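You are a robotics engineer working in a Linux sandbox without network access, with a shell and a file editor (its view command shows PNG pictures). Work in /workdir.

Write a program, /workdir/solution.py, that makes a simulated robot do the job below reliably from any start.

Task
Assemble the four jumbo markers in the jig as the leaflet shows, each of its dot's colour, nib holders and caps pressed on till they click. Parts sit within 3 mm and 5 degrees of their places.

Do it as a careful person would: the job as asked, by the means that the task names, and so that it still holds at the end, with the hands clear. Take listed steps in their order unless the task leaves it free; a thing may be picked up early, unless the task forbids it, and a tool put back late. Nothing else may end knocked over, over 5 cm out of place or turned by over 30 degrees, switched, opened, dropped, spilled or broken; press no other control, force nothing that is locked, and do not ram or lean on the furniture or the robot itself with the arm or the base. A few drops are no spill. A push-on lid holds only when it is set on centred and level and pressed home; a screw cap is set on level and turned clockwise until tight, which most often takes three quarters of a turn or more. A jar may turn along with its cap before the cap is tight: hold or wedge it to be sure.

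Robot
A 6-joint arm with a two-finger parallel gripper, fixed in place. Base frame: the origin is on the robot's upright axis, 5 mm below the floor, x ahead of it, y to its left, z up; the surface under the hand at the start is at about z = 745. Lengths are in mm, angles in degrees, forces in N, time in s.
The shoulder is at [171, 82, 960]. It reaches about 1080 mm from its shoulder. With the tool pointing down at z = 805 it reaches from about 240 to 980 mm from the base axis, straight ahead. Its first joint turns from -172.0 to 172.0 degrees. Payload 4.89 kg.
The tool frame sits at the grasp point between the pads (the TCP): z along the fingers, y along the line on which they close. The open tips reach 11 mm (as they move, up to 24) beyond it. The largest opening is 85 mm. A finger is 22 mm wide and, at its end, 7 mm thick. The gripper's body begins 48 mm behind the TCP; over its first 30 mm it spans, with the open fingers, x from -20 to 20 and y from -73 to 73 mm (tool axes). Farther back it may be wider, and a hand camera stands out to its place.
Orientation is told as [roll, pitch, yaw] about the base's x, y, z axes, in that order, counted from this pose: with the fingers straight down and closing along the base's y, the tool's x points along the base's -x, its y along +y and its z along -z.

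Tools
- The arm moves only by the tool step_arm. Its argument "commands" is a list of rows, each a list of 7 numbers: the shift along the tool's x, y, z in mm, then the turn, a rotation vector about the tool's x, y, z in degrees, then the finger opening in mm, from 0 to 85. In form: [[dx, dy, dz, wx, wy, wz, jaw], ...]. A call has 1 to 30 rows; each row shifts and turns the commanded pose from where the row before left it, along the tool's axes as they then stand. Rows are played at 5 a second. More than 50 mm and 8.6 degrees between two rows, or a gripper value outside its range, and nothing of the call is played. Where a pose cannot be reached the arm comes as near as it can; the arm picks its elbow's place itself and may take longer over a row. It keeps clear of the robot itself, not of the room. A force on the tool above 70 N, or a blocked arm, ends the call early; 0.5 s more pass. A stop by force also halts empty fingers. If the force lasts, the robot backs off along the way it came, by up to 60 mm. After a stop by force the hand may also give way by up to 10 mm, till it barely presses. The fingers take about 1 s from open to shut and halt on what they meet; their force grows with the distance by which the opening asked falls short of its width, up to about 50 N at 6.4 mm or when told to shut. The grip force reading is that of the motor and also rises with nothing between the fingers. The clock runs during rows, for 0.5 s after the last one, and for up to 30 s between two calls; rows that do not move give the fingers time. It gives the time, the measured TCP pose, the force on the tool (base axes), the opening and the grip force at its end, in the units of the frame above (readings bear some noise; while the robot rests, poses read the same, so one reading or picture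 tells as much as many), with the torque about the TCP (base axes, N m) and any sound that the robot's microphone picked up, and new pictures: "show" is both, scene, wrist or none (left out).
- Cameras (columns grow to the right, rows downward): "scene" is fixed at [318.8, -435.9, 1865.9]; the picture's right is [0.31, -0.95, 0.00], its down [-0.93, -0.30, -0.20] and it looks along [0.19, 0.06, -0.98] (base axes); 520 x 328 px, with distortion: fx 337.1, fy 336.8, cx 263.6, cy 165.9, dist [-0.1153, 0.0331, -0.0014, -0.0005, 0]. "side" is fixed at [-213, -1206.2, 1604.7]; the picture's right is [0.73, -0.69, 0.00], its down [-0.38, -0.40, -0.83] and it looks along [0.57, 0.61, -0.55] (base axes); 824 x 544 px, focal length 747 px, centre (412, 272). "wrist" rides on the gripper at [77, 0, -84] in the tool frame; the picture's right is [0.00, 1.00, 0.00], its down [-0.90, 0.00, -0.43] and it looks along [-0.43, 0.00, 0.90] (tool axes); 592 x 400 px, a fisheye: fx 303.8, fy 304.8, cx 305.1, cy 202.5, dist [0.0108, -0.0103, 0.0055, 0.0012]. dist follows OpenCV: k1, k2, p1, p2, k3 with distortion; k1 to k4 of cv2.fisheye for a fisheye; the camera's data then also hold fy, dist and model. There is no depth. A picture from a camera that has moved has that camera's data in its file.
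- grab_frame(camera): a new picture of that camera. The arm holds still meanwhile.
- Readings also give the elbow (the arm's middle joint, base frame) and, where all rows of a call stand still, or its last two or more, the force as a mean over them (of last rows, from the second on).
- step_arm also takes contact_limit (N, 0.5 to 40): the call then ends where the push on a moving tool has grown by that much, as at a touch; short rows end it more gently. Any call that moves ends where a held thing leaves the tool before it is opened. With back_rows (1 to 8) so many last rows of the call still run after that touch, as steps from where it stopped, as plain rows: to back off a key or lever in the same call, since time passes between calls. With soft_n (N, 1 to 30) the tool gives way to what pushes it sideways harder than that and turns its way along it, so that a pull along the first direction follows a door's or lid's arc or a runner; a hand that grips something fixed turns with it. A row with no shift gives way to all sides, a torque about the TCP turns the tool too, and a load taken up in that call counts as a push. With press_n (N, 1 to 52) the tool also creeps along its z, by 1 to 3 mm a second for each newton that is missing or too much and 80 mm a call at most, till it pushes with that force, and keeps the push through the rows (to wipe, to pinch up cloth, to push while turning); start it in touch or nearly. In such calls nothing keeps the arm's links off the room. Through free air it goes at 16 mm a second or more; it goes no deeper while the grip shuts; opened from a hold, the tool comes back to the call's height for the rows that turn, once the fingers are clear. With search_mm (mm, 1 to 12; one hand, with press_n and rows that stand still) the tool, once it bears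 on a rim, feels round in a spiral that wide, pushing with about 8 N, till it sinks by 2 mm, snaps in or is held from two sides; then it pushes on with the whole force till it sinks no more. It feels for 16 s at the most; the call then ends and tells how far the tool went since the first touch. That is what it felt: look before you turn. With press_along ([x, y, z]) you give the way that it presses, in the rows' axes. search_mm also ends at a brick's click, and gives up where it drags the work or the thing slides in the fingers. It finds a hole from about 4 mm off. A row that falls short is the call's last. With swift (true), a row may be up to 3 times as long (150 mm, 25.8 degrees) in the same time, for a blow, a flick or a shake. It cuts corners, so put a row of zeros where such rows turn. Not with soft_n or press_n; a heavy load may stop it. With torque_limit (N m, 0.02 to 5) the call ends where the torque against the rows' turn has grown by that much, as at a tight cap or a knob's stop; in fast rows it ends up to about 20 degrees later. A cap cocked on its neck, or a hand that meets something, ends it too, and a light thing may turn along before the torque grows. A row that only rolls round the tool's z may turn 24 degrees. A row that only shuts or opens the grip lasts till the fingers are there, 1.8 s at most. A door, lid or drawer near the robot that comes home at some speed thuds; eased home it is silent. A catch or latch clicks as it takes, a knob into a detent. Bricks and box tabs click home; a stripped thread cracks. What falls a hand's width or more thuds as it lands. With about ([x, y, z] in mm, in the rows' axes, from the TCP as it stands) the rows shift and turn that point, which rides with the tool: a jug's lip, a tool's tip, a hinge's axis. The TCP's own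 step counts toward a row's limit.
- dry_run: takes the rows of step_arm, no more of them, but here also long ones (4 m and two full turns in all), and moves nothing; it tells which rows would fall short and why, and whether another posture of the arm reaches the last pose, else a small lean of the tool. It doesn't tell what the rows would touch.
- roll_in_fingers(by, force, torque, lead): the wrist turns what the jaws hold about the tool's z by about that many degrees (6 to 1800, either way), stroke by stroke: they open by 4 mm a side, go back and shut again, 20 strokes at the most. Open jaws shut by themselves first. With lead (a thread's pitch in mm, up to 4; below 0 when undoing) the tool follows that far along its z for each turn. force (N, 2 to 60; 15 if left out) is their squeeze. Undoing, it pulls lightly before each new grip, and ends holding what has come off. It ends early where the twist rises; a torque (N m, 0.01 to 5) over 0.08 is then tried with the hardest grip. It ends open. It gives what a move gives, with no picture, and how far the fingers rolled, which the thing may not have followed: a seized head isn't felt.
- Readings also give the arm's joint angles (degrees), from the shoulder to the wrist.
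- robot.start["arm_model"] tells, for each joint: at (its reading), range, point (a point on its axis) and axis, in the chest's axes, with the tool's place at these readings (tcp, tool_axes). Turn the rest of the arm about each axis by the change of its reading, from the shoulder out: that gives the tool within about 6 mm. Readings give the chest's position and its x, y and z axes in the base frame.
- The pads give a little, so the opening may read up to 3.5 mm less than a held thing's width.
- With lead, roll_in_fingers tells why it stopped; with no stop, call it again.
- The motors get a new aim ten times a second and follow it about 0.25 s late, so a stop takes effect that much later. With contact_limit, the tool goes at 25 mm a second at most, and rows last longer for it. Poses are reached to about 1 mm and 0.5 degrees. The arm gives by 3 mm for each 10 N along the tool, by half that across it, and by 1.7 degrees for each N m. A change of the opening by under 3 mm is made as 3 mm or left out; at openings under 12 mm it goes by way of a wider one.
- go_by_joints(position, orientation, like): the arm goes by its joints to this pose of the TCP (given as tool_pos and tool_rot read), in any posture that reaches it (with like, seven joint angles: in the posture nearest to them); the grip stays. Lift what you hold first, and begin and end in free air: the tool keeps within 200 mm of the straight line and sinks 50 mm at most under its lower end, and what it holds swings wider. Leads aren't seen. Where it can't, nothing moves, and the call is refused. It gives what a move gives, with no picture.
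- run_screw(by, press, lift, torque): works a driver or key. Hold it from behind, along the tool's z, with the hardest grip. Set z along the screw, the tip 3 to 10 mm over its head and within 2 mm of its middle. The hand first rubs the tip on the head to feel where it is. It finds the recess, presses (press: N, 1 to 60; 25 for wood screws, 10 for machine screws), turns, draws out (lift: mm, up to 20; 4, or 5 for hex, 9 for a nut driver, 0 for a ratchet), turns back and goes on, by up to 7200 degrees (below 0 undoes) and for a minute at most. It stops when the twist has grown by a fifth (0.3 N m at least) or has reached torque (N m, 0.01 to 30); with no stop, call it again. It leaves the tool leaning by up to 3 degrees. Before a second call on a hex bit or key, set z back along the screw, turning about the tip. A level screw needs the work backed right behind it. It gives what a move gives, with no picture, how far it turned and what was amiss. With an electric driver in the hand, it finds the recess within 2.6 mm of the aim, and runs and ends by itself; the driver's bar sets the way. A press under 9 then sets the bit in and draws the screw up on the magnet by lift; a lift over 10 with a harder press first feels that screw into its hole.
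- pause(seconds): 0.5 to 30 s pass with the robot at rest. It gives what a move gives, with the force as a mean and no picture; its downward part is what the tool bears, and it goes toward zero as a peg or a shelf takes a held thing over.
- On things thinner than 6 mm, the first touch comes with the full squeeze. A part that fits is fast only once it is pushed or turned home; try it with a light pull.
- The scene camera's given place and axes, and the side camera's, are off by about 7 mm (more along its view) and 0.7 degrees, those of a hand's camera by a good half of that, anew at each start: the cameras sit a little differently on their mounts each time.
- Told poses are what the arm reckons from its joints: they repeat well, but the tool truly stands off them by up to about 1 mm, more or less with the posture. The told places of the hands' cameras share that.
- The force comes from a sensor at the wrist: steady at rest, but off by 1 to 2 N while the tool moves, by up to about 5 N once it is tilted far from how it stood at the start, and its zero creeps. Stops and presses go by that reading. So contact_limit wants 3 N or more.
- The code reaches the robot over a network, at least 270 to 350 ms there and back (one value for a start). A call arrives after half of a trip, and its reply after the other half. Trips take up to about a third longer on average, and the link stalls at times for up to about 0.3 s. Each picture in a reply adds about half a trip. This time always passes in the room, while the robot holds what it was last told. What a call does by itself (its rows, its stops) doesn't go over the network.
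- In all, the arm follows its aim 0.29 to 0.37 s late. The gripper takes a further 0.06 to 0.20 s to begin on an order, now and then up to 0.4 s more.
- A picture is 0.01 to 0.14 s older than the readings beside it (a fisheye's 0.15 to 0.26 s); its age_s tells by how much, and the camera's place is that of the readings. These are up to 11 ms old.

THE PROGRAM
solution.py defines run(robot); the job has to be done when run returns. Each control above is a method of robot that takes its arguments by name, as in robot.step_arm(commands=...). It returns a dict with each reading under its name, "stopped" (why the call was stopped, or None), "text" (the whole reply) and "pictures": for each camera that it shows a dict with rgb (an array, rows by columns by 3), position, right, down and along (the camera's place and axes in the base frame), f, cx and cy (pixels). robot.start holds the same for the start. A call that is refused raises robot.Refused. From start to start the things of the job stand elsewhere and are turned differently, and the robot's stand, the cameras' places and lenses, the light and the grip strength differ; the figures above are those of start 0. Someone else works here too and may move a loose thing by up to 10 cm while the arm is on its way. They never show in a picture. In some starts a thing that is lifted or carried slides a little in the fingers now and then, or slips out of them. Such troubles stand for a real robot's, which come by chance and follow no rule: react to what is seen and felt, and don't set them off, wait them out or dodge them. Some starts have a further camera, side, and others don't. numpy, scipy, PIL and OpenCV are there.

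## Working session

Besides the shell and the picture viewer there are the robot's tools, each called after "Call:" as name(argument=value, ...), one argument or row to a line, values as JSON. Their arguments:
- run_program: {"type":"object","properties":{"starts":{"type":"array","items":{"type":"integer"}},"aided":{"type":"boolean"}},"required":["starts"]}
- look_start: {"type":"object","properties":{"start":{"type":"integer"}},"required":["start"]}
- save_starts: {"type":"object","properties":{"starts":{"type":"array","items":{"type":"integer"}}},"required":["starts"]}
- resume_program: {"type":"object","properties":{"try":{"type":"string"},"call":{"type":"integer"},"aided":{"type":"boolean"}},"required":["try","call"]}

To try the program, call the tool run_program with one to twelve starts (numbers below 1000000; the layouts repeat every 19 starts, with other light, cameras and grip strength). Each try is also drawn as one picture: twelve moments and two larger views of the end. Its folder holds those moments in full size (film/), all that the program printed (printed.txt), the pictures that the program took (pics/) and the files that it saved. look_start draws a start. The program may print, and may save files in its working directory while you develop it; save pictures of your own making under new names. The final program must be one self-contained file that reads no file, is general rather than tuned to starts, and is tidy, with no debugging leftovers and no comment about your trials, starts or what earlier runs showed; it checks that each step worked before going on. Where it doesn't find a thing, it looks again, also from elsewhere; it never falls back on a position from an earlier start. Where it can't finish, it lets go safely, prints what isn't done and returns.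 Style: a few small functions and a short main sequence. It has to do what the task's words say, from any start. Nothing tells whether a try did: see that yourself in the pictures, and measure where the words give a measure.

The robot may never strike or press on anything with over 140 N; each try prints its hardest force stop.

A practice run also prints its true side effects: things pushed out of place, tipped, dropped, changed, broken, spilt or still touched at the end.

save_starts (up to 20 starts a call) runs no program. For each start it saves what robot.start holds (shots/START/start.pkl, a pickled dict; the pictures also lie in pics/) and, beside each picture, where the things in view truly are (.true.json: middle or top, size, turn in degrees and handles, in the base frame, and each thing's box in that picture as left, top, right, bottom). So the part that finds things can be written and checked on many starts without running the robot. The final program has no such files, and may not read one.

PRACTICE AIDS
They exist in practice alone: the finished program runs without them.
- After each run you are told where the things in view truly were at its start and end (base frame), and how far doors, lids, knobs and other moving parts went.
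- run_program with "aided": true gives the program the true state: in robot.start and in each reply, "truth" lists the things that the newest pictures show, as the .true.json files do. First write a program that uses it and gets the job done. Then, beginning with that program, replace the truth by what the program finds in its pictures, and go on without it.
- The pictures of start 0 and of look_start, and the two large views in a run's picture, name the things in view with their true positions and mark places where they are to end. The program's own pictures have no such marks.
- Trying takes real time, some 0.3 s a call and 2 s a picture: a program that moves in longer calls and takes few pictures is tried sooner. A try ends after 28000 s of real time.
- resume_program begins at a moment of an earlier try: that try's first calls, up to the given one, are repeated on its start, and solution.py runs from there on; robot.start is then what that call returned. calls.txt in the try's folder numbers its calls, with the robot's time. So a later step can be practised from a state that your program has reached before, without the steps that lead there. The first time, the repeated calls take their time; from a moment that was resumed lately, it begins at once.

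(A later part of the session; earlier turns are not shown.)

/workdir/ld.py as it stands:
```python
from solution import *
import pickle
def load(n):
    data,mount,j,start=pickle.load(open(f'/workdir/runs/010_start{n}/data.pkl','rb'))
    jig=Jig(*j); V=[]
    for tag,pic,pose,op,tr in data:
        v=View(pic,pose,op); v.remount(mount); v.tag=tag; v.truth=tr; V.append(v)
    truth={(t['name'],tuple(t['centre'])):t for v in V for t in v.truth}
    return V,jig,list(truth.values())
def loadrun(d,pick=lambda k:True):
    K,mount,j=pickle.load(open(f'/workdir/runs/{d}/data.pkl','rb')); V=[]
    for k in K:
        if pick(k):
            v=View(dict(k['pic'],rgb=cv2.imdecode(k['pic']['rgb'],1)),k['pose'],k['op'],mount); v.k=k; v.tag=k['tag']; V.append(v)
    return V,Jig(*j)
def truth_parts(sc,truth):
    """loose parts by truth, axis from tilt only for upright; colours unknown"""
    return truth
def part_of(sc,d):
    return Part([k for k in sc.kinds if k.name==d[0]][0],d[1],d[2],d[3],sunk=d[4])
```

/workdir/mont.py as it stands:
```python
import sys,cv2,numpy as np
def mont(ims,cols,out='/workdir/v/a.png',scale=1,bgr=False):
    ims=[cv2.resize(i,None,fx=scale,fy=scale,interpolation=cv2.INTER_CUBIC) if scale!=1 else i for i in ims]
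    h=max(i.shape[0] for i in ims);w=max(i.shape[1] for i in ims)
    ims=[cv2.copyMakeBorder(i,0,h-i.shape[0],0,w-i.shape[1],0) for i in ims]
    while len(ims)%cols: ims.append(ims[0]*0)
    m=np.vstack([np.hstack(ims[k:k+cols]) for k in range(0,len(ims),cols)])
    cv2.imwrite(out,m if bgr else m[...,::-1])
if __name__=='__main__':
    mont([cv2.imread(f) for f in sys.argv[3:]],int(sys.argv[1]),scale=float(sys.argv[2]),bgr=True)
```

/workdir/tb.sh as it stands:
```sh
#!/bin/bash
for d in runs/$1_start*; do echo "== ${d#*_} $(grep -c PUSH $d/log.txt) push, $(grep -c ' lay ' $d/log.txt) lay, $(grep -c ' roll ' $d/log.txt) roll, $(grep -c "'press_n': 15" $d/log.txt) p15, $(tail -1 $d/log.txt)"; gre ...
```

Call:
run_program(
  starts=[79,80,81,82,83,84,85,86,87,88,89,90],
)

```text
start 79: the program ran to its end; ended at 1216 s after 463 calls; force stops 0; side effects: none; picture: runs/047_start79/film.png
truly, at the start (base frame, mm): marker barrel middle [744.0, -14.0, 793.0], turned -161.0 degrees; ink core middle [611.0, 208.0, 801.0], turned -86.0 degrees; marker barrel middle [724.0, 54.0, 793.0], turned -22.0 degrees; ink core middle [619.0, 97.0, 801.0], turned -86.0 degrees; marker barrel middle [784.0, -188.0, 793.0], turned 161.0 degrees; ink core middle [607.0, 263.0, 801.0], turned -86.0 degrees; marker barrel middle [678.0, 355.0, 761.0], turned 138.0 degrees; ink core middle [615.0, 153.0, 801.0], turned -86.0 degrees; nib holder middle [453.0, -175.0, 761.0], turned -25.0 degrees; jumbo cap middle [703.0, -300.0, 760.0], turned -5.0 degrees; nib holder middle [764.0, -113.0, 761.0], turned -78.0 degrees; jumbo cap middle [730.0, -191.0, 760.0], turned -156.0 degrees; nib holder middle [582.0, -170.0, 761.0], turned -34.0 degrees;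 jumbo cap middle [593.0, -430.0, 760.0], turned 130.0 degrees; nib holder middle [486.0, -521.0, 761.0], turned 18.0 degrees; jumbo cap middle [591.0, -364.0, 760.0], turned -42.0 degrees
truly, at the end (base frame, mm): marker barrel middle [646.0, -50.0, 799.0], turned -162.0 degrees; ink core middle [646.0, -49.0, 806.0], turned -103.0 degrees; marker barrel middle [650.0, -105.0, 799.0], turned -62.0 degrees; ink core middle [651.0, -105.0, 806.0], turned -113.0 degrees; marker barrel middle [655.0, -160.0, 799.0], turned 162.0 degrees; ink core middle [655.0, -161.0, 806.0], turned -124.0 degrees; marker barrel middle [659.0, -216.0, 799.0], turned 76.0 degrees; ink core middle [660.0, -216.0, 806.0], turned -125.0 degrees; nib holder middle [646.0, -50.0, 860.0], turned 180.0 degrees; jumbo cap middle [646.0, -50.0, 877.0], turned -178.0 degrees; nib holder middle [650.0, -105.0, 860.0], turned -180.0 degrees; jumbo cap middle [650.0, -105.0, 877.0], turned 156.0 degrees; nib holder middle [655.0, -160.0, 860.0], turned 156.0 degrees; jumbo cap middle [655.0, -160.0, 877.0], turned 156.0 degrees; nib holder middle [659.0, -216.0, 860.0], turned -179.0 degrees; jumbo cap middle [659.0, -216.0, 877.0], turned 168.0 degrees

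start 80: the program ran to its end; ended at 1150 s after 426 calls; force stops 0; side effects: none; picture: runs/047_start80/film.png
truly, at the start (base frame, mm): marker barrel middle [747.0, -43.0, 776.0], turned 126.0 degrees; ink core middle [578.0, 10.0, 784.0], turned -94.0 degrees; marker barrel middle [518.0, -145.0, 776.0], turned -19.0 degrees; ink core middle [571.0, -94.0, 784.0], turned -94.0 degrees; marker barrel middle [648.0, 154.0, 746.0], turned 166.0 degrees; ink core middle [581.0, 62.0, 784.0], turned -94.0 degrees; marker barrel middle [486.0, -366.0, 776.0], turned -48.0 degrees; ink core middle [574.0, -42.0, 784.0], turned -94.0 degrees; nib holder middle [591.0, -527.0, 746.0], turned 93.0 degrees; jumbo cap middle [415.0, -390.0, 745.0], turned 143.0 degrees; nib holder middle [701.0, -363.0, 746.0], turned -122.0 degrees; jumbo cap middle [654.0, -427.0, 745.0], turned 41.0 degrees; nib holder middle [642.0, -499.0, 746.0], turned 82.0 degrees; jumbo cap middle [511.0, -629.0, 745.0], turned 86.0 degrees; nib holder middle [631.0, -325.0, 746.0], turned -175.0 degrees; jumbo cap middle [508.0, -530.0, 745.0], turned 68.0 degrees
truly, at the end (base frame, mm): marker barrel middle [574.0, -253.0, 781.0], turned 105.0 degrees; ink core middle [574.0, -254.0, 788.0], turned -120.0 degrees; marker barrel middle [570.0, -305.0, 781.0], turned -45.0 degrees; ink core middle [570.0, -305.0, 788.0], turned -111.0 degrees; marker barrel middle [567.0, -357.0, 781.0], turned 159.0 degrees; ink core middle [567.0, -358.0, 788.0], turned -128.0 degrees; marker barrel middle [563.0, -409.0, 781.0], turned -46.0 degrees; ink core middle [563.0, -410.0, 788.0], turned -145.0 degrees; nib holder middle [574.0, -253.0, 839.0], turned 160.0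 degrees; jumbo cap middle [574.0, -253.0, 855.0], turned 160.0 degrees; nib holder middle [570.0, -305.0, 839.0], turned 160.0 degrees; jumbo cap middle [570.0, -305.0, 855.0], turned 162.0 degrees; nib holder middle [567.0, -357.0, 839.0], turned 170.0 degrees; jumbo cap middle [567.0, -357.0, 855.0], turned 159.0 degrees; nib holder middle [563.0, -409.0, 839.0], turned 150.0 degrees; jumbo cap middle [563.0, -409.0, 855.0], turned 169.0 degrees

start 81: the program ran to its end; ended at 1101 s after 436 calls; force stops 0; side effects: none; picture: runs/047_start81/film.png
truly, at the start (base frame, mm): marker barrel middle [648.0, -360.0, 780.0], turned -41.0 degrees; ink core middle [595.0, 19.0, 788.0], turned -95.0 degrees; marker barrel middle [524.0, -242.0, 780.0], turned 88.0 degrees; ink core middle [586.0, -87.0, 788.0], turned -95.0 degrees; marker barrel middle [651.0, -252.0, 780.0], turned -122.0 degrees; ink core middle [599.0, 72.0, 788.0], turned -95.0 degrees; marker barrel middle [768.0, 56.0, 780.0], turned 75.0 degrees; ink core middle [590.0, -34.0, 788.0], turned -95.0 degrees; nib holder middle [449.0, -303.0, 749.0], turned 154.0 degrees; jumbo cap middle [546.0, -598.0, 749.0], turned 35.0 degrees; nib holder middle [609.0, -489.0, 749.0], turned 10.0 degrees; jumbo cap middle [519.0, -527.0, 749.0], turned 111.0 degrees; nib holder middle [515.0, -684.0, 749.0], turned 70.0 degrees; jumbo cap middle [364.0, -386.0, 749.0], turned 84.0 degrees; nib holder middle [649.0, -426.0, 749.0], turned 1.0 degrees; jumbo cap middle [619.0, -592.0, 749.0], turned -108.0 degrees
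truly, at the end (base frame, mm): marker barrel middle [587.0, -244.0, 785.0], turned -35.0 degrees; ink core middle [587.0, -244.0, 792.0], turned -109.0 degrees; marker barrel middle [583.0, -296.0, 785.0], turned 55.0 degrees; ink core middle [583.0, -297.0, 792.0], turned -114.0 degrees; marker barrel middle [579.0, -349.0, 785.0], turned -132.0 degrees; ink core middle [579.0, -349.0, 792.0], turned -133.0 degrees; marker barrel middle [574.0, -402.0, 785.0], turned 24.0 degrees; ink core middle [575.0, -401.0, 792.0], turned -135.0 degrees; nib holder middle [587.0, -244.0, 844.0], turned 161.0 degrees; jumbo cap middle [587.0, -244.0, 860.0], turned 167.0 degrees; nib holder middle [583.0, -296.0, 844.0], turned 159.0 degrees; jumbo cap middle [583.0, -296.0, 860.0], turned 172.0 degrees; nib holder middle [579.0, -349.0, 844.0], turned 135.0 degrees; jumbo cap middle [579.0, -349.0, 860.0], turned 170.0 degrees; nib holder middle [574.0, -402.0, 844.0], turned 160.0 degrees; jumbo cap middle [574.0, -402.0, 860.0], turned 164.0 degrees

start 82: the program ran to its end; ended at 1809 s after 788 calls; force stops 0; side effects: none; picture: runs/047_start82/film.png
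truly, at the start (base frame, mm): marker barrel middle [932.0, 41.0, 784.0], turned -145.0 degrees; ink core middle [958.0, -8.0, 793.0], turned -133.0 degrees; marker barrel middle [799.0, -145.0, 784.0], turned -91.0 degrees; ink core middle [881.0, -90.0, 793.0], turned -133.0 degrees; marker barrel middle [987.0, -179.0, 784.0], turned 166.0 degrees; ink core middle [996.0, 33.0, 793.0], turned -133.0 degrees; marker barrel middle [756.0, -174.0, 784.0], turned -127.0 degrees; ink core middle [920.0, -49.0, 793.0], turned -133.0 degrees; nib holder middle [503.0, -367.0, 752.0], turned 164.0 degrees; jumbo cap middle [700.0, -399.0, 752.0], turned 35.0 degrees; nib holder middle [628.0, -660.0, 752.0], turned 126.0 degrees; jumbo cap middle [511.0, -461.0, 752.0], turned 171.0 degrees; nib holder middle [418.0, -419.0, 752.0], turned 38.0 degrees; jumbo cap middle [590.0, -298.0, 752.0], turned 14.0 degrees; nib holder middle [376.0, -593.0, 752.0], turned 17.0 degrees; jumbo cap middle [488.0, -715.0, 752.0], turned 173.0 degrees
truly, at the end (base frame, mm): marker barrel middle [793.0, -208.0, 790.0], turned -132.0 degrees; ink core middle [793.0, -208.0, 798.0], turned -133.0 degrees; marker barrel middle [755.0, -250.0, 790.0], turned -102.0 degrees; ink core middle [755.0, -250.0, 798.0], turned -150.0 degrees; marker barrel middle [717.0, -290.0, 790.0], turned -154.0 degrees; ink core middle [717.0, -291.0, 798.0], turned -152.0 degrees; marker barrel middle [678.0, -332.0, 790.0], turned -148.0 degrees; ink core middle [678.0, -332.0, 798.0], turned -146.0 degrees; nib holder middle [793.0, -208.0, 852.0], turned 152.0 degrees; jumbo cap middle [793.0, -208.0, 869.0], turned 139.0 degrees; nib holder middle [755.0, -250.0, 852.0], turned 6.0 degrees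; jumbo cap middle [755.0, -250.0, 869.0], turned 145.0 degrees; nib holder middle [717.0, -290.0, 852.0], turned 148.0 degrees; jumbo cap middle [717.0, -290.0, 869.0], turned 171.0 degrees; nib holder middle [689.0, -325.0, 859.0], turned 150.0 degrees; jumbo cap middle [488.0, -715.0, 752.0], turned 173.0 degrees

start 83: the program ran to its end; ended at 1196 s after 446 calls; force stops 0; side effects: none; picture: runs/047_start83/film.png
truly, at the start (base frame, mm): marker barrel middle [746.0, -85.0, 784.0], turned -127.0 degrees; ink core middle [645.0, 157.0, 792.0], turned -92.0 degrees; marker barrel middle [884.0, 134.0, 784.0], turned 65.0 degrees; ink core middle [642.0, 48.0, 792.0], turned -92.0 degrees; marker barrel middle [516.0, -60.0, 784.0], turned 86.0 degrees; ink core middle [647.0, 211.0, 792.0], turned -92.0 degrees; marker barrel middle [766.0, 242.0, 784.0], turned 117.0 degrees; ink core middle [643.0, 102.0, 792.0], turned -92.0 degrees; nib holder middle [684.0, -458.0, 753.0], turned 18.0 degrees; jumbo cap middle [572.0, -292.0, 753.0], turned -115.0 degrees; nib holder middle [691.0, -146.0, 753.0], turned 110.0 degrees; jumbo cap middle [739.0, -383.0, 753.0], turned -120.0 degrees; nib holder middle [783.0, -277.0, 753.0], turned -170.0 degrees; jumbo cap middle [555.0, -491.0, 753.0], turned -120.0 degrees; nib holder middle [728.0, -594.0, 753.0], turned 61.0 degrees; jumbo cap middle [720.0, -241.0, 753.0], turned -13.0 degrees
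truly, at the end (base frame, mm): marker barrel middle [651.0, -105.0, 790.0], turned -168.0 degrees; ink core middle [652.0, -104.0, 797.0], turned -115.0 degrees; marker barrel middle [649.0, -159.0, 790.0], turned 44.0 degrees; ink core middle [649.0, -160.0, 797.0], turned -108.0 degrees; marker barrel middle [647.0, -213.0, 790.0], turned 47.0 degrees; ink core middle [648.0, -213.0, 797.0], turned -115.0 degrees; marker barrel middle [646.0, -267.0, 790.0], turned 79.0 degrees; ink core middle [646.0, -267.0, 797.0], turned -124.0 degrees; nib holder middle [651.0, -105.0, 850.0], turned 168.0 degrees; jumbo cap middle [651.0, -105.0, 866.0], turned 170.0 degrees; nib holder middle [649.0, -159.0, 850.0], turned -132.0 degrees; jumbo cap middle [649.0, -159.0, 866.0], turned 170.0 degrees; nib holder middle [647.0, -213.0, 850.0], turned 160.0 degrees; jumbo cap middle [647.0, -213.0, 866.0], turned 161.0 degrees; nib holder middle [646.0, -267.0, 850.0], turned 161.0 degrees; jumbo cap middle [646.0, -267.0, 866.0], turned 150.0 degrees

start 84: the program ran to its end; ended at 1110 s after 425 calls; force stops 0; side effects: none; picture: runs/047_start84/film.png
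truly, at the start (base frame, mm): marker barrel middle [647.0, -157.0, 784.0], turned -160.0 degrees; ink core middle [711.0, 99.0, 792.0], turned -95.0 degrees; marker barrel middle [520.0, -35.0, 784.0], turned -53.0 degrees; ink core middle [701.0, -6.0, 792.0], turned -95.0 degrees; marker barrel middle [695.0, 256.0, 784.0], turned 39.0 degrees; ink core middle [716.0, 151.0, 792.0], turned -95.0 degrees; marker barrel middle [772.0, -179.0, 784.0], turned 103.0 degrees; ink core middle [706.0, 47.0, 792.0], turned -95.0 degrees; nib holder middle [468.0, -592.0, 754.0], turned 45.0 degrees; jumbo cap middle [602.0, -696.0, 753.0], turned -133.0 degrees; nib holder middle [696.0, -565.0, 754.0], turned 154.0 degrees; jumbo cap middle [669.0, -512.0, 753.0], turned 5.0 degrees; nib holder middle [803.0, -299.0, 754.0], turned 173.0 degrees; jumbo cap middle [536.0, -349.0, 753.0], turned 29.0 degrees; nib holder middle [580.0, -186.0, 754.0], turned -80.0 degrees; jumbo cap middle [547.0, -619.0, 753.0], turned -131.0 degrees
truly, at the end (base frame, mm): marker barrel middle [699.0, -164.0, 789.0], turned 162.0 degrees; ink core middle [699.0, -165.0, 796.0], turned -113.0 degrees; marker barrel middle [694.0, -216.0, 789.0], turned -104.0 degrees; ink core middle [694.0, -216.0, 796.0], turned -129.0 degrees; marker barrel middle [689.0, -269.0, 789.0], turned -5.0 degrees; ink core middle [690.0, -269.0, 796.0], turned -133.0 degrees; marker barrel middle [684.0, -321.0, 789.0], turned 58.0 degrees; ink core middle [685.0, -320.0, 796.0], turned -121.0 degrees; nib holder middle [699.0, -164.0, 847.0], turned 171.0 degrees; jumbo cap middle [699.0, -164.0, 863.0], turned 161.0 degrees; nib holder middle [694.0, -216.0, 847.0], turned 169.0 degrees; jumbo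 cap middle [694.0, -216.0, 863.0], turned 129.0 degrees; nib holder middle [689.0, -269.0, 847.0], turned 157.0 degrees; jumbo cap middle [689.0, -269.0, 863.0], turned 159.0 degrees; nib holder middle [684.0, -321.0, 847.0], turned 157.0 degrees; jumbo cap middle [684.0, -320.0, 863.0], turned 161.0 degrees

start 85: the program ran to its end; ended at 1309 s after 499 calls; force stops 0; side effects: none; picture: runs/047_start85/film.png
truly, at the start (base frame, mm): marker barrel middle [582.0, -210.0, 792.0], turned 156.0 degrees; ink core middle [579.0, -323.0, 801.0], turned -129.0 degrees; marker barrel middle [480.0, -379.0, 792.0], turned 179.0 degrees; ink core middle [511.0, -407.0, 801.0], turned -129.0 degrees; marker barrel middle [732.0, -428.0, 792.0], turned 170.0 degrees; ink core middle [613.0, -281.0, 801.0], turned -129.0 degrees; marker barrel middle [468.0, -609.0, 792.0], turned -174.0 degrees; ink core middle [545.0, -365.0, 801.0], turned -129.0 degrees; nib holder middle [215.0, -769.0, 762.0], turned -169.0 degrees; jumbo cap middle [279.0, -630.0, 761.0], turned 68.0 degrees; nib holder middle [316.0, -567.0, 762.0], turned -161.0 degrees; jumbo cap middle [203.0, -987.0, 761.0], turned 9.0 degrees; nib holder middle [278.0, -479.0, 762.0], turned 140.0 degrees; jumbo cap middle [339.0, -750.0, 761.0], turned -33.0 degrees; nib holder middle [258.0, -910.0, 762.0], turned 33.0 degrees; jumbo cap middle [142.0, -704.0, 761.0], turned -46.0 degrees
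truly, at the end (base frame, mm): marker barrel middle [426.0, -536.0, 798.0], turned 125.0 degrees; ink core middle [426.0, -536.0, 805.0], turned -148.0 degrees; marker barrel middle [392.0, -577.0, 798.0], turned 129.0 degrees; ink core middle [392.0, -578.0, 805.0], turned -148.0 degrees; marker barrel middle [358.0, -619.0, 798.0], turned 139.0 degrees; ink core middle [358.0, -620.0, 805.0], turned -169.0 degrees; marker barrel middle [325.0, -661.0, 798.0], turned 144.0 degrees; ink core middle [325.0, -661.0, 805.0], turned -165.0 degrees; nib holder middle [426.0, -535.0, 858.0], turned 129.0 degrees; jumbo cap middle [426.0, -535.0, 874.0], turned 144.0 degrees; nib holder middle [392.0, -577.0, 858.0], turned 138.0 degrees; jumbo cap middle [392.0, -577.0, 874.0], turned 149.0 degrees; nib holder middle [358.0, -619.0, 858.0], turned 35.0 degrees; jumbo cap middle [358.0, -619.0, 874.0], turned 137.0 degrees; nib holder middle [325.0, -661.0, 858.0], turned 128.0 degrees; jumbo cap middle [325.0, -661.0, 874.0], turned 129.0 degrees

start 86: the program ran to its end; ended at 1228 s after 454 calls; force stops 0; side effects: none; picture: runs/047_start86/film.png
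truly, at the start (base frame, mm): marker barrel middle [458.0, -99.0, 784.0], turned 73.0 degrees; ink core middle [648.0, 196.0, 791.0], turned -87.0 degrees; marker barrel middle [466.0, 261.0, 784.0], turned -133.0 degrees; ink core middle [653.0, 92.0, 791.0], turned -87.0 degrees; marker barrel middle [571.0, -50.0, 784.0], turned -113.0 degrees; ink core middle [645.0, 248.0, 791.0], turned -87.0 degrees; marker barrel middle [757.0, 287.0, 784.0], turned -45.0 degrees; ink core middle [650.0, 144.0, 791.0], turned -87.0 degrees; nib holder middle [499.0, -387.0, 754.0], turned -43.0 degrees; jumbo cap middle [800.0, -275.0, 753.0], turned 114.0 degrees; nib holder middle [717.0, -144.0, 754.0], turned -100.0 degrees; jumbo cap middle [672.0, -302.0, 753.0], turned -112.0 degrees; nib holder middle [641.0, -414.0, 754.0], turned 97.0 degrees; jumbo cap middle [720.0, -362.0, 753.0], turned 79.0 degrees; nib holder middle [681.0, -482.0, 754.0], turned -101.0 degrees; jumbo cap middle [583.0, -191.0, 753.0], turned 127.0 degrees
truly, at the end (base frame, mm): marker barrel middle [673.0, -66.0, 789.0], turned 43.0 degrees; ink core middle [673.0, -67.0, 796.0], turned -118.0 degrees; marker barrel middle [676.0, -118.0, 789.0], turned -175.0 degrees; ink core middle [676.0, -118.0, 796.0], turned -123.0 degrees; marker barrel middle [678.0, -170.0, 789.0], turned -152.0 degrees; ink core middle [678.0, -170.0, 796.0], turned -114.0 degrees; marker barrel middle [680.0, -222.0, 789.0], turned -86.0 degrees; ink core middle [680.0, -222.0, 796.0], turned -125.0 degrees; nib holder middle [673.0, -66.0, 847.0], turned 170.0 degrees; jumbo cap middle [673.0, -66.0, 863.0], turned 169.0 degrees; nib holder middle [676.0, -118.0, 847.0], turned 134.0 degrees; jumbo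 cap middle [676.0, -118.0, 863.0], turned 173.0 degrees; nib holder middle [678.0, -170.0, 847.0], turned 170.0 degrees; jumbo cap middle [678.0, -170.0, 863.0], turned 168.0 degrees; nib holder middle [680.0, -222.0, 847.0], turned 169.0 degrees; jumbo cap middle [680.0, -222.0, 863.0], turned 166.0 degrees

start 87: the program ran to its end; ended at 1093 s after 427 calls; force stops 0; side effects: none; picture: runs/047_start87/film.png
truly, at the start (base frame, mm): marker barrel middle [762.0, -363.0, 776.0], turned -22.0 degrees; ink core middle [848.0, -93.0, 785.0], turned -134.0 degrees; marker barrel middle [1023.0, -244.0, 776.0], turned -103.0 degrees; ink core middle [771.0, -174.0, 785.0], turned -134.0 degrees; marker barrel middle [789.0, 14.0, 776.0], turned 130.0 degrees; ink core middle [887.0, -53.0, 785.0], turned -134.0 degrees; marker barrel middle [708.0, -23.0, 776.0], turned 48.0 degrees; ink core middle [810.0, -134.0, 785.0], turned -134.0 degrees; nib holder middle [690.0, -467.0, 744.0], turned -49.0 degrees; jumbo cap middle [336.0, -638.0, 744.0], turned 41.0 degrees; nib holder middle [499.0, -561.0, 744.0], turned -86.0 degrees; jumbo cap middle [354.0, -521.0, 744.0], turned -33.0 degrees; nib holder middle [377.0, -449.0, 744.0], turned -155.0 degrees; jumbo cap middle [578.0, -465.0, 744.0], turned 167.0 degrees; nib holder middle [505.0, -731.0, 744.0], turned -117.0 degrees; jumbo cap middle [373.0, -763.0, 744.0], turned -28.0 degrees
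truly, at the end (base frame, mm): marker barrel middle [681.0, -292.0, 782.0], turned -12.0 degrees; ink core middle [681.0, -292.0, 790.0], turned -153.0 degrees; marker barrel middle [642.0, -333.0, 782.0], turned -62.0 degrees; ink core middle [643.0, -333.0, 790.0], turned -158.0 degrees; marker barrel middle [604.0, -373.0, 782.0], turned 104.0 degrees; ink core middle [604.0, -374.0, 790.0], turned -153.0 degrees; marker barrel middle [565.0, -414.0, 782.0], turned 47.0 degrees; ink core middle [565.0, -414.0, 790.0], turned -174.0 degrees; nib holder middle [681.0, -292.0, 844.0], turned 150.0 degrees; jumbo cap middle [681.0, -292.0, 861.0], turned 147.0 degrees; nib holder middle [642.0, -333.0, 844.0], turned 3.0 degrees; jumbo cap middle [642.0, -333.0, 861.0], turned 150.0 degrees; nib holder middle [604.0, -373.0, 844.0], turned 150.0 degrees; jumbo cap middle [604.0, -373.0, 861.0], turned 155.0 degrees; nib holder middle [565.0, -414.0, 844.0], turned 129.0 degrees; jumbo cap middle [565.0, -414.0, 861.0], turned 150.0 degrees

start 88: the program ran to its end; ended at 1190 s after 446 calls; force stops 0; side effects: none; picture: runs/047_start88/film.png
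truly, at the start (base frame, mm): marker barrel middle [861.0, 163.0, 792.0], turned -159.0 degrees; ink core middle [629.0, 158.0, 801.0], turned -92.0 degrees; marker barrel middle [454.0, 224.0, 792.0], turned -150.0 degrees; ink core middle [627.0, 51.0, 801.0], turned -92.0 degrees; marker barrel middle [691.0, -57.0, 792.0], turned -175.0 degrees; ink core middle [631.0, 211.0, 801.0], turned -92.0 degrees; marker barrel middle [554.0, 175.0, 792.0], turned -135.0 degrees; ink core middle [628.0, 104.0, 801.0], turned -92.0 degrees; nib holder middle [644.0, -325.0, 762.0], turned 145.0 degrees; jumbo cap middle [764.0, -336.0, 761.0], turned -6.0 degrees; nib holder middle [486.0, -526.0, 762.0], turned -12.0 degrees; jumbo cap middle [546.0, -380.0, 761.0], turned -68.0 degrees; nib holder middle [784.0, -122.0, 762.0], turned 101.0 degrees; jumbo cap middle [651.0, -484.0, 761.0], turned -74.0 degrees; nib holder middle [569.0, -252.0, 762.0], turned -110.0 degrees; jumbo cap middle [458.0, -457.0, 761.0], turned 69.0 degrees
truly, at the end (base frame, mm): marker barrel middle [637.0, -104.0, 798.0], turned 180.0 degrees; ink core middle [637.0, -105.0, 805.0], turned -116.0 degrees; marker barrel middle [636.0, -157.0, 798.0], turned 132.0 degrees; ink core middle [635.0, -157.0, 805.0], turned -102.0 degrees; marker barrel middle [634.0, -211.0, 798.0], turned 135.0 degrees; ink core middle [635.0, -212.0, 805.0], turned -131.0 degrees; marker barrel middle [633.0, -265.0, 798.0], turned -179.0 degrees; ink core middle [633.0, -265.0, 805.0], turned -122.0 degrees; nib holder middle [637.0, -104.0, 858.0], turned 157.0 degrees; jumbo cap middle [637.0, -104.0, 874.0], turned 175.0 degrees; nib holder middle [636.0, -157.0, 858.0], turned 170.0 degrees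; jumbo cap middle [636.0, -157.0, 874.0], turned 168.0 degrees; nib holder middle [634.0, -211.0, 858.0], turned 170.0 degrees; jumbo cap middle [634.0, -211.0, 874.0], turned 165.0 degrees; nib holder middle [633.0, -265.0, 858.0], turned 169.0 degrees; jumbo cap middle [633.0, -265.0, 874.0], turned 168.0 degrees

start 89: the program ran to its end; ended at 1252 s after 487 calls; force stops 0; side effects: none; picture: runs/047_start89/film.png
truly, at the start (base frame, mm): marker barrel middle [672.0, 219.0, 778.0], turned 116.0 degrees; ink core middle [346.0, 532.0, 786.0], turned -38.0 degrees; marker barrel middle [312.0, 671.0, 778.0], turned 151.0 degrees; ink core middle [431.0, 465.0, 786.0], turned -38.0 degrees; marker barrel middle [517.0, 216.0, 778.0], turned -22.0 degrees; ink core middle [303.0, 565.0, 786.0], turned -38.0 degrees; marker barrel middle [620.0, 457.0, 778.0], turned 105.0 degrees; ink core middle [388.0, 498.0, 786.0], turned -38.0 degrees; nib holder middle [891.0, 153.0, 747.0], turned 86.0 degrees; jumbo cap middle [601.0, 271.0, 746.0], turned 1.0 degrees; nib holder middle [794.0, 315.0, 747.0], turned 110.0 degrees; jumbo cap middle [715.0, 136.0, 746.0], turned 67.0 degrees; nib holder middle [854.0, -4.0, 747.0], turned -107.0 degrees; jumbo cap middle [825.0, 243.0, 746.0], turned 13.0 degrees; nib holder middle [596.0, 176.0, 747.0], turned -92.0 degrees; jumbo cap middle [698.0, 396.0, 746.0], turned 1.0 degrees
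truly, at the end (base frame, mm): marker barrel middle [560.0, 382.0, 783.0], turned 126.0 degrees; ink core middle [561.0, 382.0, 791.0], turned -74.0 degrees; marker barrel middle [602.0, 349.0, 783.0], turned 91.0 degrees; ink core middle [602.0, 349.0, 791.0], turned -58.0 degrees; marker barrel middle [645.0, 315.0, 783.0], turned -7.0 degrees; ink core middle [645.0, 316.0, 791.0], turned -76.0 degrees; marker barrel middle [688.0, 282.0, 783.0], turned 83.0 degrees; ink core middle [689.0, 282.0, 791.0], turned -58.0 degrees; nib holder middle [560.0, 382.0, 843.0], turned -150.0 degrees; jumbo cap middle [560.0, 382.0, 860.0], turned -165.0 degrees; nib holder middle [603.0, 349.0, 843.0], turned -129.0 degrees; jumbo cap middle [603.0, 349.0, 860.0], turned -149.0 degrees; nib holder middle [645.0, 315.0, 843.0], turned -129.0 degrees; jumbo cap middle [645.0, 315.0, 860.0], turned -171.0 degrees; nib holder middle [688.0, 282.0, 843.0], turned -131.0 degrees; jumbo cap middle [688.0, 282.0, 860.0], turned -140.0 degrees

start 90: the program ran to its end; ended at 1242 s after 488 calls; force stops 0; side effects: none; picture: runs/047_start90/film.png
truly, at the start (base frame, mm): marker barrel middle [781.0, -207.0, 780.0], turned 117.0 degrees; ink core middle [674.0, 113.0, 788.0], turned -95.0 degrees; marker barrel middle [561.0, -57.0, 780.0], turned -13.0 degrees; ink core middle [666.0, 8.0, 788.0], turned -95.0 degrees; marker barrel middle [751.0, -260.0, 780.0], turned -110.0 degrees; ink core middle [678.0, 165.0, 788.0], turned -95.0 degrees; marker barrel middle [719.0, -150.0, 780.0], turned -76.0 degrees; ink core middle [670.0, 61.0, 788.0], turned -95.0 degrees; nib holder middle [472.0, -287.0, 750.0], turned -61.0 degrees;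 jumbo cap middle [566.0, -166.0, 750.0], turned 16.0 degrees; nib holder middle [469.0, -198.0, 750.0], turned -59.0 degrees; jumbo cap middle [445.0, -391.0, 750.0], turned 166.0 degrees; nib holder middle [731.0, -326.0, 750.0], turned 65.0 degrees; jumbo cap middle [468.0, -574.0, 750.0], turned 76.0 degrees; nib holder middle [776.0, -695.0, 750.0], turned -157.0 degrees; jumbo cap middle [629.0, -424.0, 750.0], turned -88.0 degrees
truly, at the end (base frame, mm): marker barrel middle [667.0, -150.0, 786.0], turned 66.0 degrees; ink core middle [667.0, -150.0, 793.0], turned 27.0 degrees; marker barrel middle [663.0, -202.0, 786.0], turned -23.0 degrees; ink core middle [663.0, -202.0, 793.0], turned -120.0 degrees; marker barrel middle [659.0, -254.0, 786.0], turned -137.0 degrees; ink core middle [659.0, -254.0, 793.0], turned -125.0 degrees; marker barrel middle [654.0, -307.0, 786.0], turned -97.0 degrees; ink core middle [654.0, -307.0, 793.0], turned -138.0 degrees; nib holder middle [667.0, -150.0, 844.0], turned 169.0 degrees; jumbo cap middle [667.0, -150.0, 860.0], turned 153.0 degrees; nib holder middle [663.0, -202.0, 844.0], turned 174.0 degrees; jumbo cap middle [663.0, -202.0, 860.0], turned 164.0 degrees; nib holder middle [659.0, -254.0, 844.0], turned 169.0 degrees; jumbo cap middle [659.0, -254.0, 860.0], turned 157.0 degrees; nib holder middle [654.0, -307.0, 844.0], turned 169.0 degrees; jumbo cap middle [654.0, -307.0, 860.0], turned 164.0 degrees
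```

```bash
cd /workdir; cp -r src src_v4_047; ./tb.sh 047 | cut -c1-400; cat lg.sh
```

```text
== start79 8 push, 3 lay, 0 roll, 0 p15, END calls 463 pics 100 clock 1216.3 real 784 cpu 74

== start80 8 push, 1 lay, 0 roll, 0 p15, END calls 426 pics 86 clock 1149.5 real 770 cpu 64

== start81 8 push, 0 lay, 0 roll, 0 p15, END calls 436 pics 87 clock 1100.4 real 779 cpu 65
the red nib holder may have been moved;#277 SEARCH red nib holder;
== start82 7 push, 1 lay, 0 roll, 1 p15, END calls 788 pics 235 clock 1808.4 real 1132 cpu 97
the blue nib holder may have been moved;2 the SQUARE green nib holder;the green nib holder isn't home;#290 SEARCH green nib holder;FORGET blue nib holder;#444 SEARCH green nib holder;the green nib holder can't be found;#488 SEARCH green nib holder;the green nib holder can't be found;#532 SEARCH green nib holder;the green nib holder can't be found;#576 SEARCH green nib holder;the green nib holder c
== start83 8 push, 2 lay, 1 roll, 1 p15, END calls 446 pics 93 clock 1195.4 real 776 cpu 73

== start84 8 push, 0 lay, 0 roll, 0 p15, END calls 425 pics 86 clock 1109.5 real 751 cpu 64
the black barrel may have been moved;
== start85 8 push, 3 lay, 0 roll, 3 p15, END calls 499 pics 104 clock 1308.8 real 872 cpu 75
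the red nib holder may have been moved;FORGET red nib holder;#330 SEARCH red nib holder;
== start86 8 push, 0 lay, 1 roll, 3 p15, END calls 454 pics 87 clock 1227.7 real 811 cpu 67

== start87 6 push, 0 lay, 0 roll, 0 p15, END calls 427 pics 93 clock 1093.2 real 730 cpu 62
the blue nib holder may have been moved;FORGET blue nib holder;#279 SEARCH blue nib holder;
== start88 8 push, 2 lay, 0 roll, 2 p15, END calls 446 pics 89 clock 1189.3 real 791 cpu 69

== start89 8 push, 2 lay, 0 roll, 0 p15, END calls 487 pics 104 clock 1251.4 real 828 cpu 75
a move was cut short (stopped in row 11: the held thing left the tool; the commanded pose ;#184 SEARCH green ink core;the blue cap may have been moved;FORGET blue cap;#416 SEARCH blue cap;
== start90 8 push, 1 lay, 0 roll, 0 p15, END calls 488 pics 110 clock 1241.5 real 805 cpu 73
a move was cut short (stopped in row 12: the held thing left the tool; the commanded pose ;#148 SEARCH black ink core;a move was cut short (stopped in row 12: the held thing left the tool; the commanded pose ;#248 SEARCH black ink core;
#!/bin/bash
# lg.sh run start [from] [n]
grep -v "$HIDE" runs/$1_start$2/log.txt | sed "s/stopped in row.*/STOP/; s/'contact_limit'/cl/; s/'press_n'/pn/; s/'search_mm'/srch/" | cut -c1-${W:-170}
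```

View /workdir/runs/047_start82/film.png

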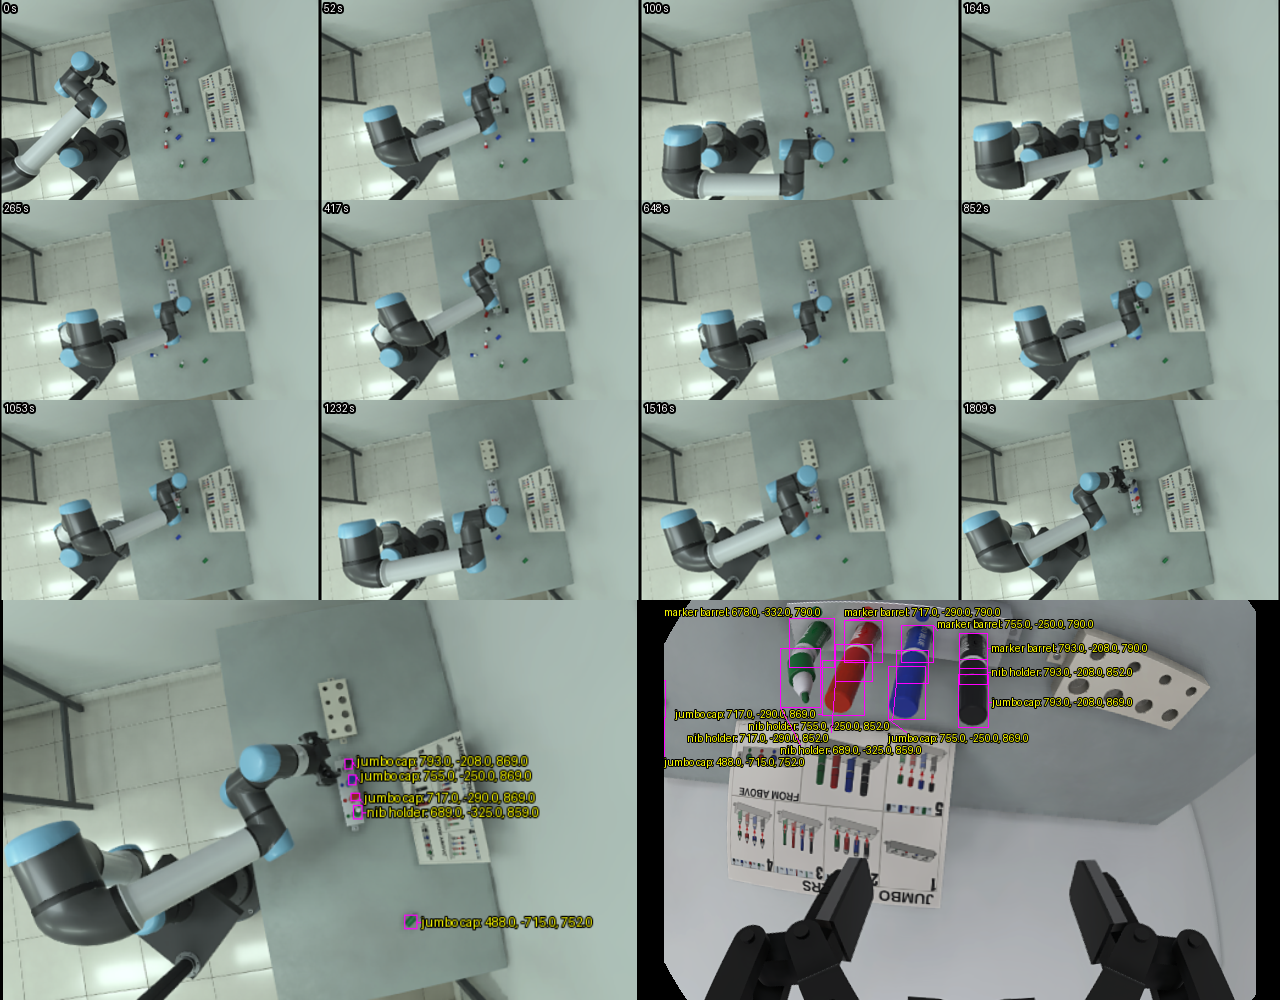

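```bash
cd /workdir && HIDE=zzzz W=170 ./lg.sh 047 82 | awk '/FIT green nib/{c++} c==1' | head -80
```

```text
#225 t561 FIT green nib holder
  #229 inspect green nib holder m0.75 at [ 374.4 -592.4  752. ] ax [0.95 0.3  0.  ]  2 
  #229 take green nib holder slant 60 w 24.7 open 38.7 cost 3
   hover 1 m0.78 moved 1.0 
   hover 3 m0.74 moved 0.4 
    #233 t587 1 {cl: 8} pos [371.2, -593.3, 766.8] F [-1.0, 0.3, 0.1] op 38.8   
   held 25.8
  #237 insert green nib holder [ 665.8 -322.6  848. ]
    #238 t603 27 {cl: 4} pos [665.0, -321.6, 857.6] F [0.7, 0.0, -0.1] op 25.8 STOP
    #239 t605 7 {pn: 13.76} pos [665.3, -322.2, 856.7] F [-0.5, -1.1, 14.4] op 25.8   
    #241 t608 8 {cl: 4} pos [667.0, -322.8, 857.8] F [0.6, 0.0, -1.0] op 25.8 STOP
    #242 t611 7 {pn: 13.76} pos [666.9, -322.4, 857.0] F [-0.9, -1.1, 14.6] op 25.8   
    #244 t614 8 {cl: 4} pos [666.7, -321.8, 857.4] F [0.8, -0.8, -0.9] op 25.8 STOP
    #245 t617 7 {pn: 13.76} pos [667.3, -322.1, 854.0] F [0.2, -1.6, 13.8] op 25.8   
    #246 t619 7 {pn: 10.76} pos [667.1, -322.1, 854.1] F [0.0, -2.8, 9.3] op 25.8   
    #247 t621 7 {pn: 1.0} pos [667.1, -321.6, 855.6] F [0.8, -1.1, 1.5] op 25.8   
  #249 PUSH green nib holder 873.5
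    #252 t631 2 {cl: 5} pos [678.9, -330.0, 908.9] F [0.7, 0.1, 1.4] op 20.1 STOP
the SQUARE green nib holder
    #257 t642 2 {cl: 6} pos [678.4, -329.8, 863.5] F [-0.1, -0.3, -0.5] op 39.9   
    #259 t646 7 {pn: 15.05} pos [679.9, -330.6, 862.3] F [0.6, 1.1, 15.1] op 25.1   
    #260 t648 7 {pn: 2.05} pos [679.1, -329.6, 862.5] F [0.3, -0.2, 2.6] op 25.1   
    #265 t658 2 {cl: 6} pos [678.7, -330.9, 904.7] F [0.1, -0.4, 0.9] op 40.7 STOP
    #270 t668 2 {cl: 5} pos [679.6, -330.6, 881.9] F [-0.1, -0.1, 0.6] op 20.1 STOP
    #271 t670 7 {pn: 11.71} pos [679.6, -330.7, 880.8] F [0.3, 0.4, 11.5] op 20.9   
    #272 t672 7 {pn: 19.71} pos [679.7, -330.3, 880.0] F [0.7, 0.4, 19.3] op 20.9   
    #273 t674 7 {pn: 1.71} pos [679.4, -330.6, 881.0] F [0.0, -0.1, 2.9] op 20.9   
the SQUARE green nib holder
    #278 t683 2 {cl: 6} pos [678.8, -329.7, 863.8] F [-0.1, -0.5, -0.3] op 40.3   
    #280 t687 7 {pn: 14.87} pos [679.9, -330.5, 861.7] F [0.7, 0.6, 14.8] op 25.1   
    #281 t690 7 {pn: 1.87} pos [678.9, -330.0, 862.3] F [0.7, -0.2, 2.7] op 25.1   
    #286 t700 2 {cl: 6} pos [679.2, -330.3, 897.3] F [0.1, -0.5, -0.3] op 40.3 STOP
   pushed False
the green nib holder isn't home
  #288 RECOVER 40.3
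#290 t705 FIT red nib holder
  #290 SEARCH green nib holder
   FORGET blue nib holder
   found False
  #338 inspect red nib holder m0.95 at [ 416.8 -418.6  752. ] ax [0.78 0.63 0.  ]  2 
  #338 take red nib holder slant 60 w 24.7 open 38.7 cost 3
   hover 1 m1.00 moved 1.1 
   hover 3 m0.92 moved 0.4 
    #342 t820 1 {cl: 8} pos [414.1, -421.0, 766.6] F [-1.2, 0.2, 0.0] op 38.8   
   held 25.8
  #346 insert red nib holder [ 703.  -281.7  848. ]
    #347 t837 27 {cl: 4} pos [703.3, -283.4, 856.6] F [0.7, -0.5, 0.1] op 25.8 STOP
    #348 t839 7 {pn: 13.69} pos [703.0, -283.1, 854.3] F [-0.8, -1.3, 12.6] op 25.8   
    #349 t842 7 {pn: 10.69} pos [703.0, -283.2, 854.3] F [0.9, -0.4, 9.3] op 25.8   
    #350 t844 7 {pn: 1.0} pos [703.2, -283.2, 856.0] F [0.5, -0.5, 1.3] op 25.8   
  #352 PUSH red nib holder 873.5
    #355 t855 2 {cl: 5} pos [717.3, -289.8, 882.3] F [0.1, -0.3, 1.9] op 20.1 STOP
    #356 t857 7 {pn: 12.17} pos [717.6, -289.9, 880.1] F [-1.0, 0.1, 12.4] op 20.1   
    #357 t859 7 {pn: 20.17} pos [717.3, -289.8, 878.2] F [-1.3, 0.2, 20.0] op 20.5   
    #358 t862 7 {pn: 28.17} pos [717.4, -290.5, 877.4] F [-2.8, 0.7, 26.3] op 18.2   
    #359 t864 7 {pn: 36.17} pos [717.5, -290.7, 876.9] F [-4.4, 1.6, 35.4] op 18.2   
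    #360 t866 7 {pn: 44.17} pos [717.8, -290.6, 872.0] F [-3.1, 1.5, 44.4] op 18.2  snap 
    #361 t869 7 {pn: 2.17} pos [716.3, -289.8, 873.1] F [0.0, -0.2, 0.4] op 18.2   
   pushed True
#363 t872 FIT black nib holder
  #367 inspect black nib holder m0.68 at [ 504.4 -366.8  752. ] ax [-0.96  0.27  0.  ]  2 
  #367 take black nib holder slant 66 w 24.7 open 38.7 cost 4
   hover 1 m0.61 moved 1.7 
   hover 3 m0.63 moved 0.6 
    #371 t894 1 {cl: 8} pos [510.3, -368.6, 767.3] F [0.7, -0.8, -0.7] op 38.4   
   held 25.8
  #375 insert black nib holder [ 777.5 -199.8  845.2]
    #376 t911 27 {cl: 4} pos [777.4, -200.0, 854.5] F [0.4, 0.4, -0.5] op 25.8 STOP
    #377 t913 7 {pn: 13.23} pos [777.8, -200.4, 853.8] F [0.8, -1.5, 12.4] op 25.8   
    #379 t917 8 {cl: 4} pos [778.9, -199.3, 854.5] F [0.9, -0.3, -1.3] op 25.8 STOP
    #380 t919 7 {pn: 13.23} pos [779.0, -200.4, 853.5] F [-0.1, -1.0, 14.2] op 25.8   
    #382 t923 8 {cl: 4} pos [778.0, -198.6, 854.8] F [0.7, -0.8, -1.1] op 25.8 STOP
    #383 t925 7 {pn: 13.23} pos [778.4, -198.7, 853.7] F [0.5, -1.0, 13.2] op 25.8   
    #385 t928 8 {cl: 4} pos [776.7, -198.9, 854.6] F [1.7, 0.3, -0.4] op 25.8 STOP
    #386 t931 7 {pn: 13.23} pos [776.7, -199.0, 853.6] F [0.8, -0.9, 13.1] op 25.8   
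    #388 t934 8 {cl: 4} pos [776.1, -199.9, 854.3] F [1.0, -0.4, -1.0] op 25.8 STOP
    #389 t937 7 {pn: 13.23} pos [775.7, -199.6, 853.7] F [1.7, -0.9, 12.9] op 25.8   
    #391 t940 8 {cl: 4} pos [776.7, -201.5, 854.4] F [1.0, 0.0, -1.1] op 25.8 STOP
    #392 t943 7 {pn: 13.23} pos [777.0, -200.1, 853.6] F [2.0, 1.0, 13.6] op 25.8   
    #394 t946 8 {cl: 4} pos [778.7, -201.4, 854.6] F [0.7, -0.2, -1.1] op 25.8 STOP
```

```bash
cd /workdir && cat d5.py; cat exphead.py | head -40; head -50 dev.py
```

```text
# d5.py run n n n : crops around the current part with black map
from ld import *
from d3 import crop,drawn
from mont import mont
import sys
N=list(map(int,sys.argv[2:]))
V,jig=loadrun(sys.argv[1],lambda k:k['n'] in N); sc=Scene(jig); a=[];b=[]
for v in V:
    p=part_of(sc,v.k['cur']); a.append(crop(v,p.heart,170,drawn(v,p),230)); b.append(crop(v,p.heart,170,np.dstack([(v.maps[c].clip(0,1)*255).astype(np.uint8) for c in (p.colour,'white','white')]),230))
mont(a+b,len(a))

import sys, pickle
class Spy:
    def __init__(s, robot): s.r=robot; s.start=robot.start; s.Refused=robot.Refused
    def __getattr__(s, name):
        def call(**k):
            s.rep=getattr(s.r,name)(**k); return s.rep
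        return call
def near(spy,xy,r=25): return [(t['name'].split()[-1],t['centre'],t['tilt']) for t in spy.rep['truth'] if np.hypot(*(t['centre'][:2]-xy[:2]))<r]
def setup2(robot,runs): return setup(robot,runs,0)
def setup(robot,runs,jaw=None):
    sys.stdout=open('log.txt','w',buffering=1)
    spy=Spy(robot); arm=Arm(spy); arm.jaw=arm.opening if jaw is None else jaw; eyes=Eyes(arm)
    arm.settle(show='wrist'); B=[np.array(t['centre']) for t in spy.rep['truth'] if 'barrel' in t['name']]
    D=[pickle.load(open(f'/workdir/runs/{r}/data.pkl','rb'))[1:] for r in runs]
    eyes.mount,j=min(D,key=lambda d:sum(min(np.linalg.norm(Jig(*d[1]).hole(c)-b) for c in COLOURS) for b in B))
    eyes.scene=Scene(Jig(*j)); return spy,arm,eyes,eyes.scene,Hand(arm,eyes)


# ======== dev hooks
import sys, pickle, time, traceback
_run = run
class Spy:
    def __init__(s, robot): s.r=robot; s.start=robot.start; s.n=0; s.truth=robot.start.get('truth',[]); s.Refused=robot.Refused; s.npic=0; s.clock=0
    def __getattr__(s, name):
        def call(**k):
            rep=getattr(s.r,name)(**k); s.n+=1; s.clock=rep['clock']; s.last=rep
            if rep['pictures']: s.truth=rep.get('truth',[]); s.npic+=1
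            o={a:b for a,b in k.items() if a not in('commands','press_along')}
            if (o and 'show' not in o) or rep['stopped'] or rep.get('heard') or VERBOSE:
                print('    #%d t%.0f'%(s.n,rep['clock']),len(k.get('commands',[])),o,'pos',rep['tool_pos'],'F',rep['wrist_force'],'op',rep['opening'],rep['stopped'] or '',rep.get('heard',''),rep.get('the tool went since the first touch',''))
            return rep
        return call
VERBOSE=False; SPY=None; KEEP=[]
def near_truth(part):
    L=[t for t in SPY.truth if t['name'].split()[-1]==part.kind.name.split()[-1]]
    m=part.at(part.kind.length/2)
    if not L: return ''
    t=min(L,key=lambda t:np.linalg.norm(t['centre']-m)); return 'err %s tilt %s dyaw %.0f'%((t['centre']-m).round(1),t['tilt'],wrap(t['yaw']-yaw_of(part.axis)))
def desc(p): return '%s m%.2f at %s ax %s %s'%(p.name,p.match,p.at(p.kind.length/2).round(1),p.axis.round(2),near_truth(p))
def hook(cls,name,before=None,after=None):
    f=getattr(cls,name)
    def g(*a,**k):
        if before: before(*a,**k)
        r=f(*a,**k)
        if after: after(r,*a,**k)
        return r
    setattr(cls,name,g)
def callers(): return [f.name for f in traceback.extract_stack()[::-1] if f.name not in('g','<lambda>','callers','after_pic','look','<listcomp>','picture')]
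def dump(p): return p and (p.kind.name,p.colour,p.foot,p.axis,p.sunk)
def after_pic(v,e):
    jpg=cv2.imencode('.jpg',v.picture['rgb'],[cv2.IMWRITE_JPEG_QUALITY,96,cv2.IMWRITE_JPEG_SAMPLING_FACTOR,cv2.IMWRITE_JPEG_SAMPLING_FACTOR_444])[1]
    KEEP.append(dict(tag=callers()[0],n=SPY.n,pic=dict(v.picture,rgb=jpg),pose=v.tool,op=v.opening,truth=SPY.truth,cur=dump(CUR[0])))
EYES=[]; CUR=[None]
def cur(p): CUR[0]=p
hook(Eyes,'picture',after=after_pic)
hook(Eyes,'__init__',after=lambda r,e,*a:EYES.append(e))
hook(Eyes,'explore',after=lambda r,e:print('#%d t%.0f'%(SPY.n,SPY.clock),'jig',e.scene.jig.middle.round(1),'yaw %.1f scale %.3f table %.1f'%(e.scene.jig.yaw,e.scene.jig.scale,e.scene.table),e.scene.jig.order,'mount',e.mount.round(1),'\n missing',[(k.name,c) for k,c in e.scene.missing()],'weak',{n:round(float(p.match),2) for n,p in e.scene.loose.items() if p.match<0.55}))
hook(Eyes,'close_views',before=lambda e,p,**k:cur(p))
hook(Eyes,'inspect',after=lambda r,e,n:print('  #%d inspect'%SPY.n,desc(r[0]),len(r[1]),''))
_hol=hollowness
def hollowness(p,v):
    r=_hol(p,v); print('   hollow',p.name,p.axis.round(2),r if r is None else round(float(r),2)); return r
def inhand(h,s,p,R):
    aim=h.arm.aim; h.arm.wait(show='wrist'); h.arm.aim=aim
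    q,Q=h.arm.pose; g=h.held[1].grasp; m=q+Q@(g.foot+g.axes[:,2]*s.kind.length/2)
    L=[t for t in SPY.truth if t['name'].split()[-1]==s.kind.name.split()[-1]]
```

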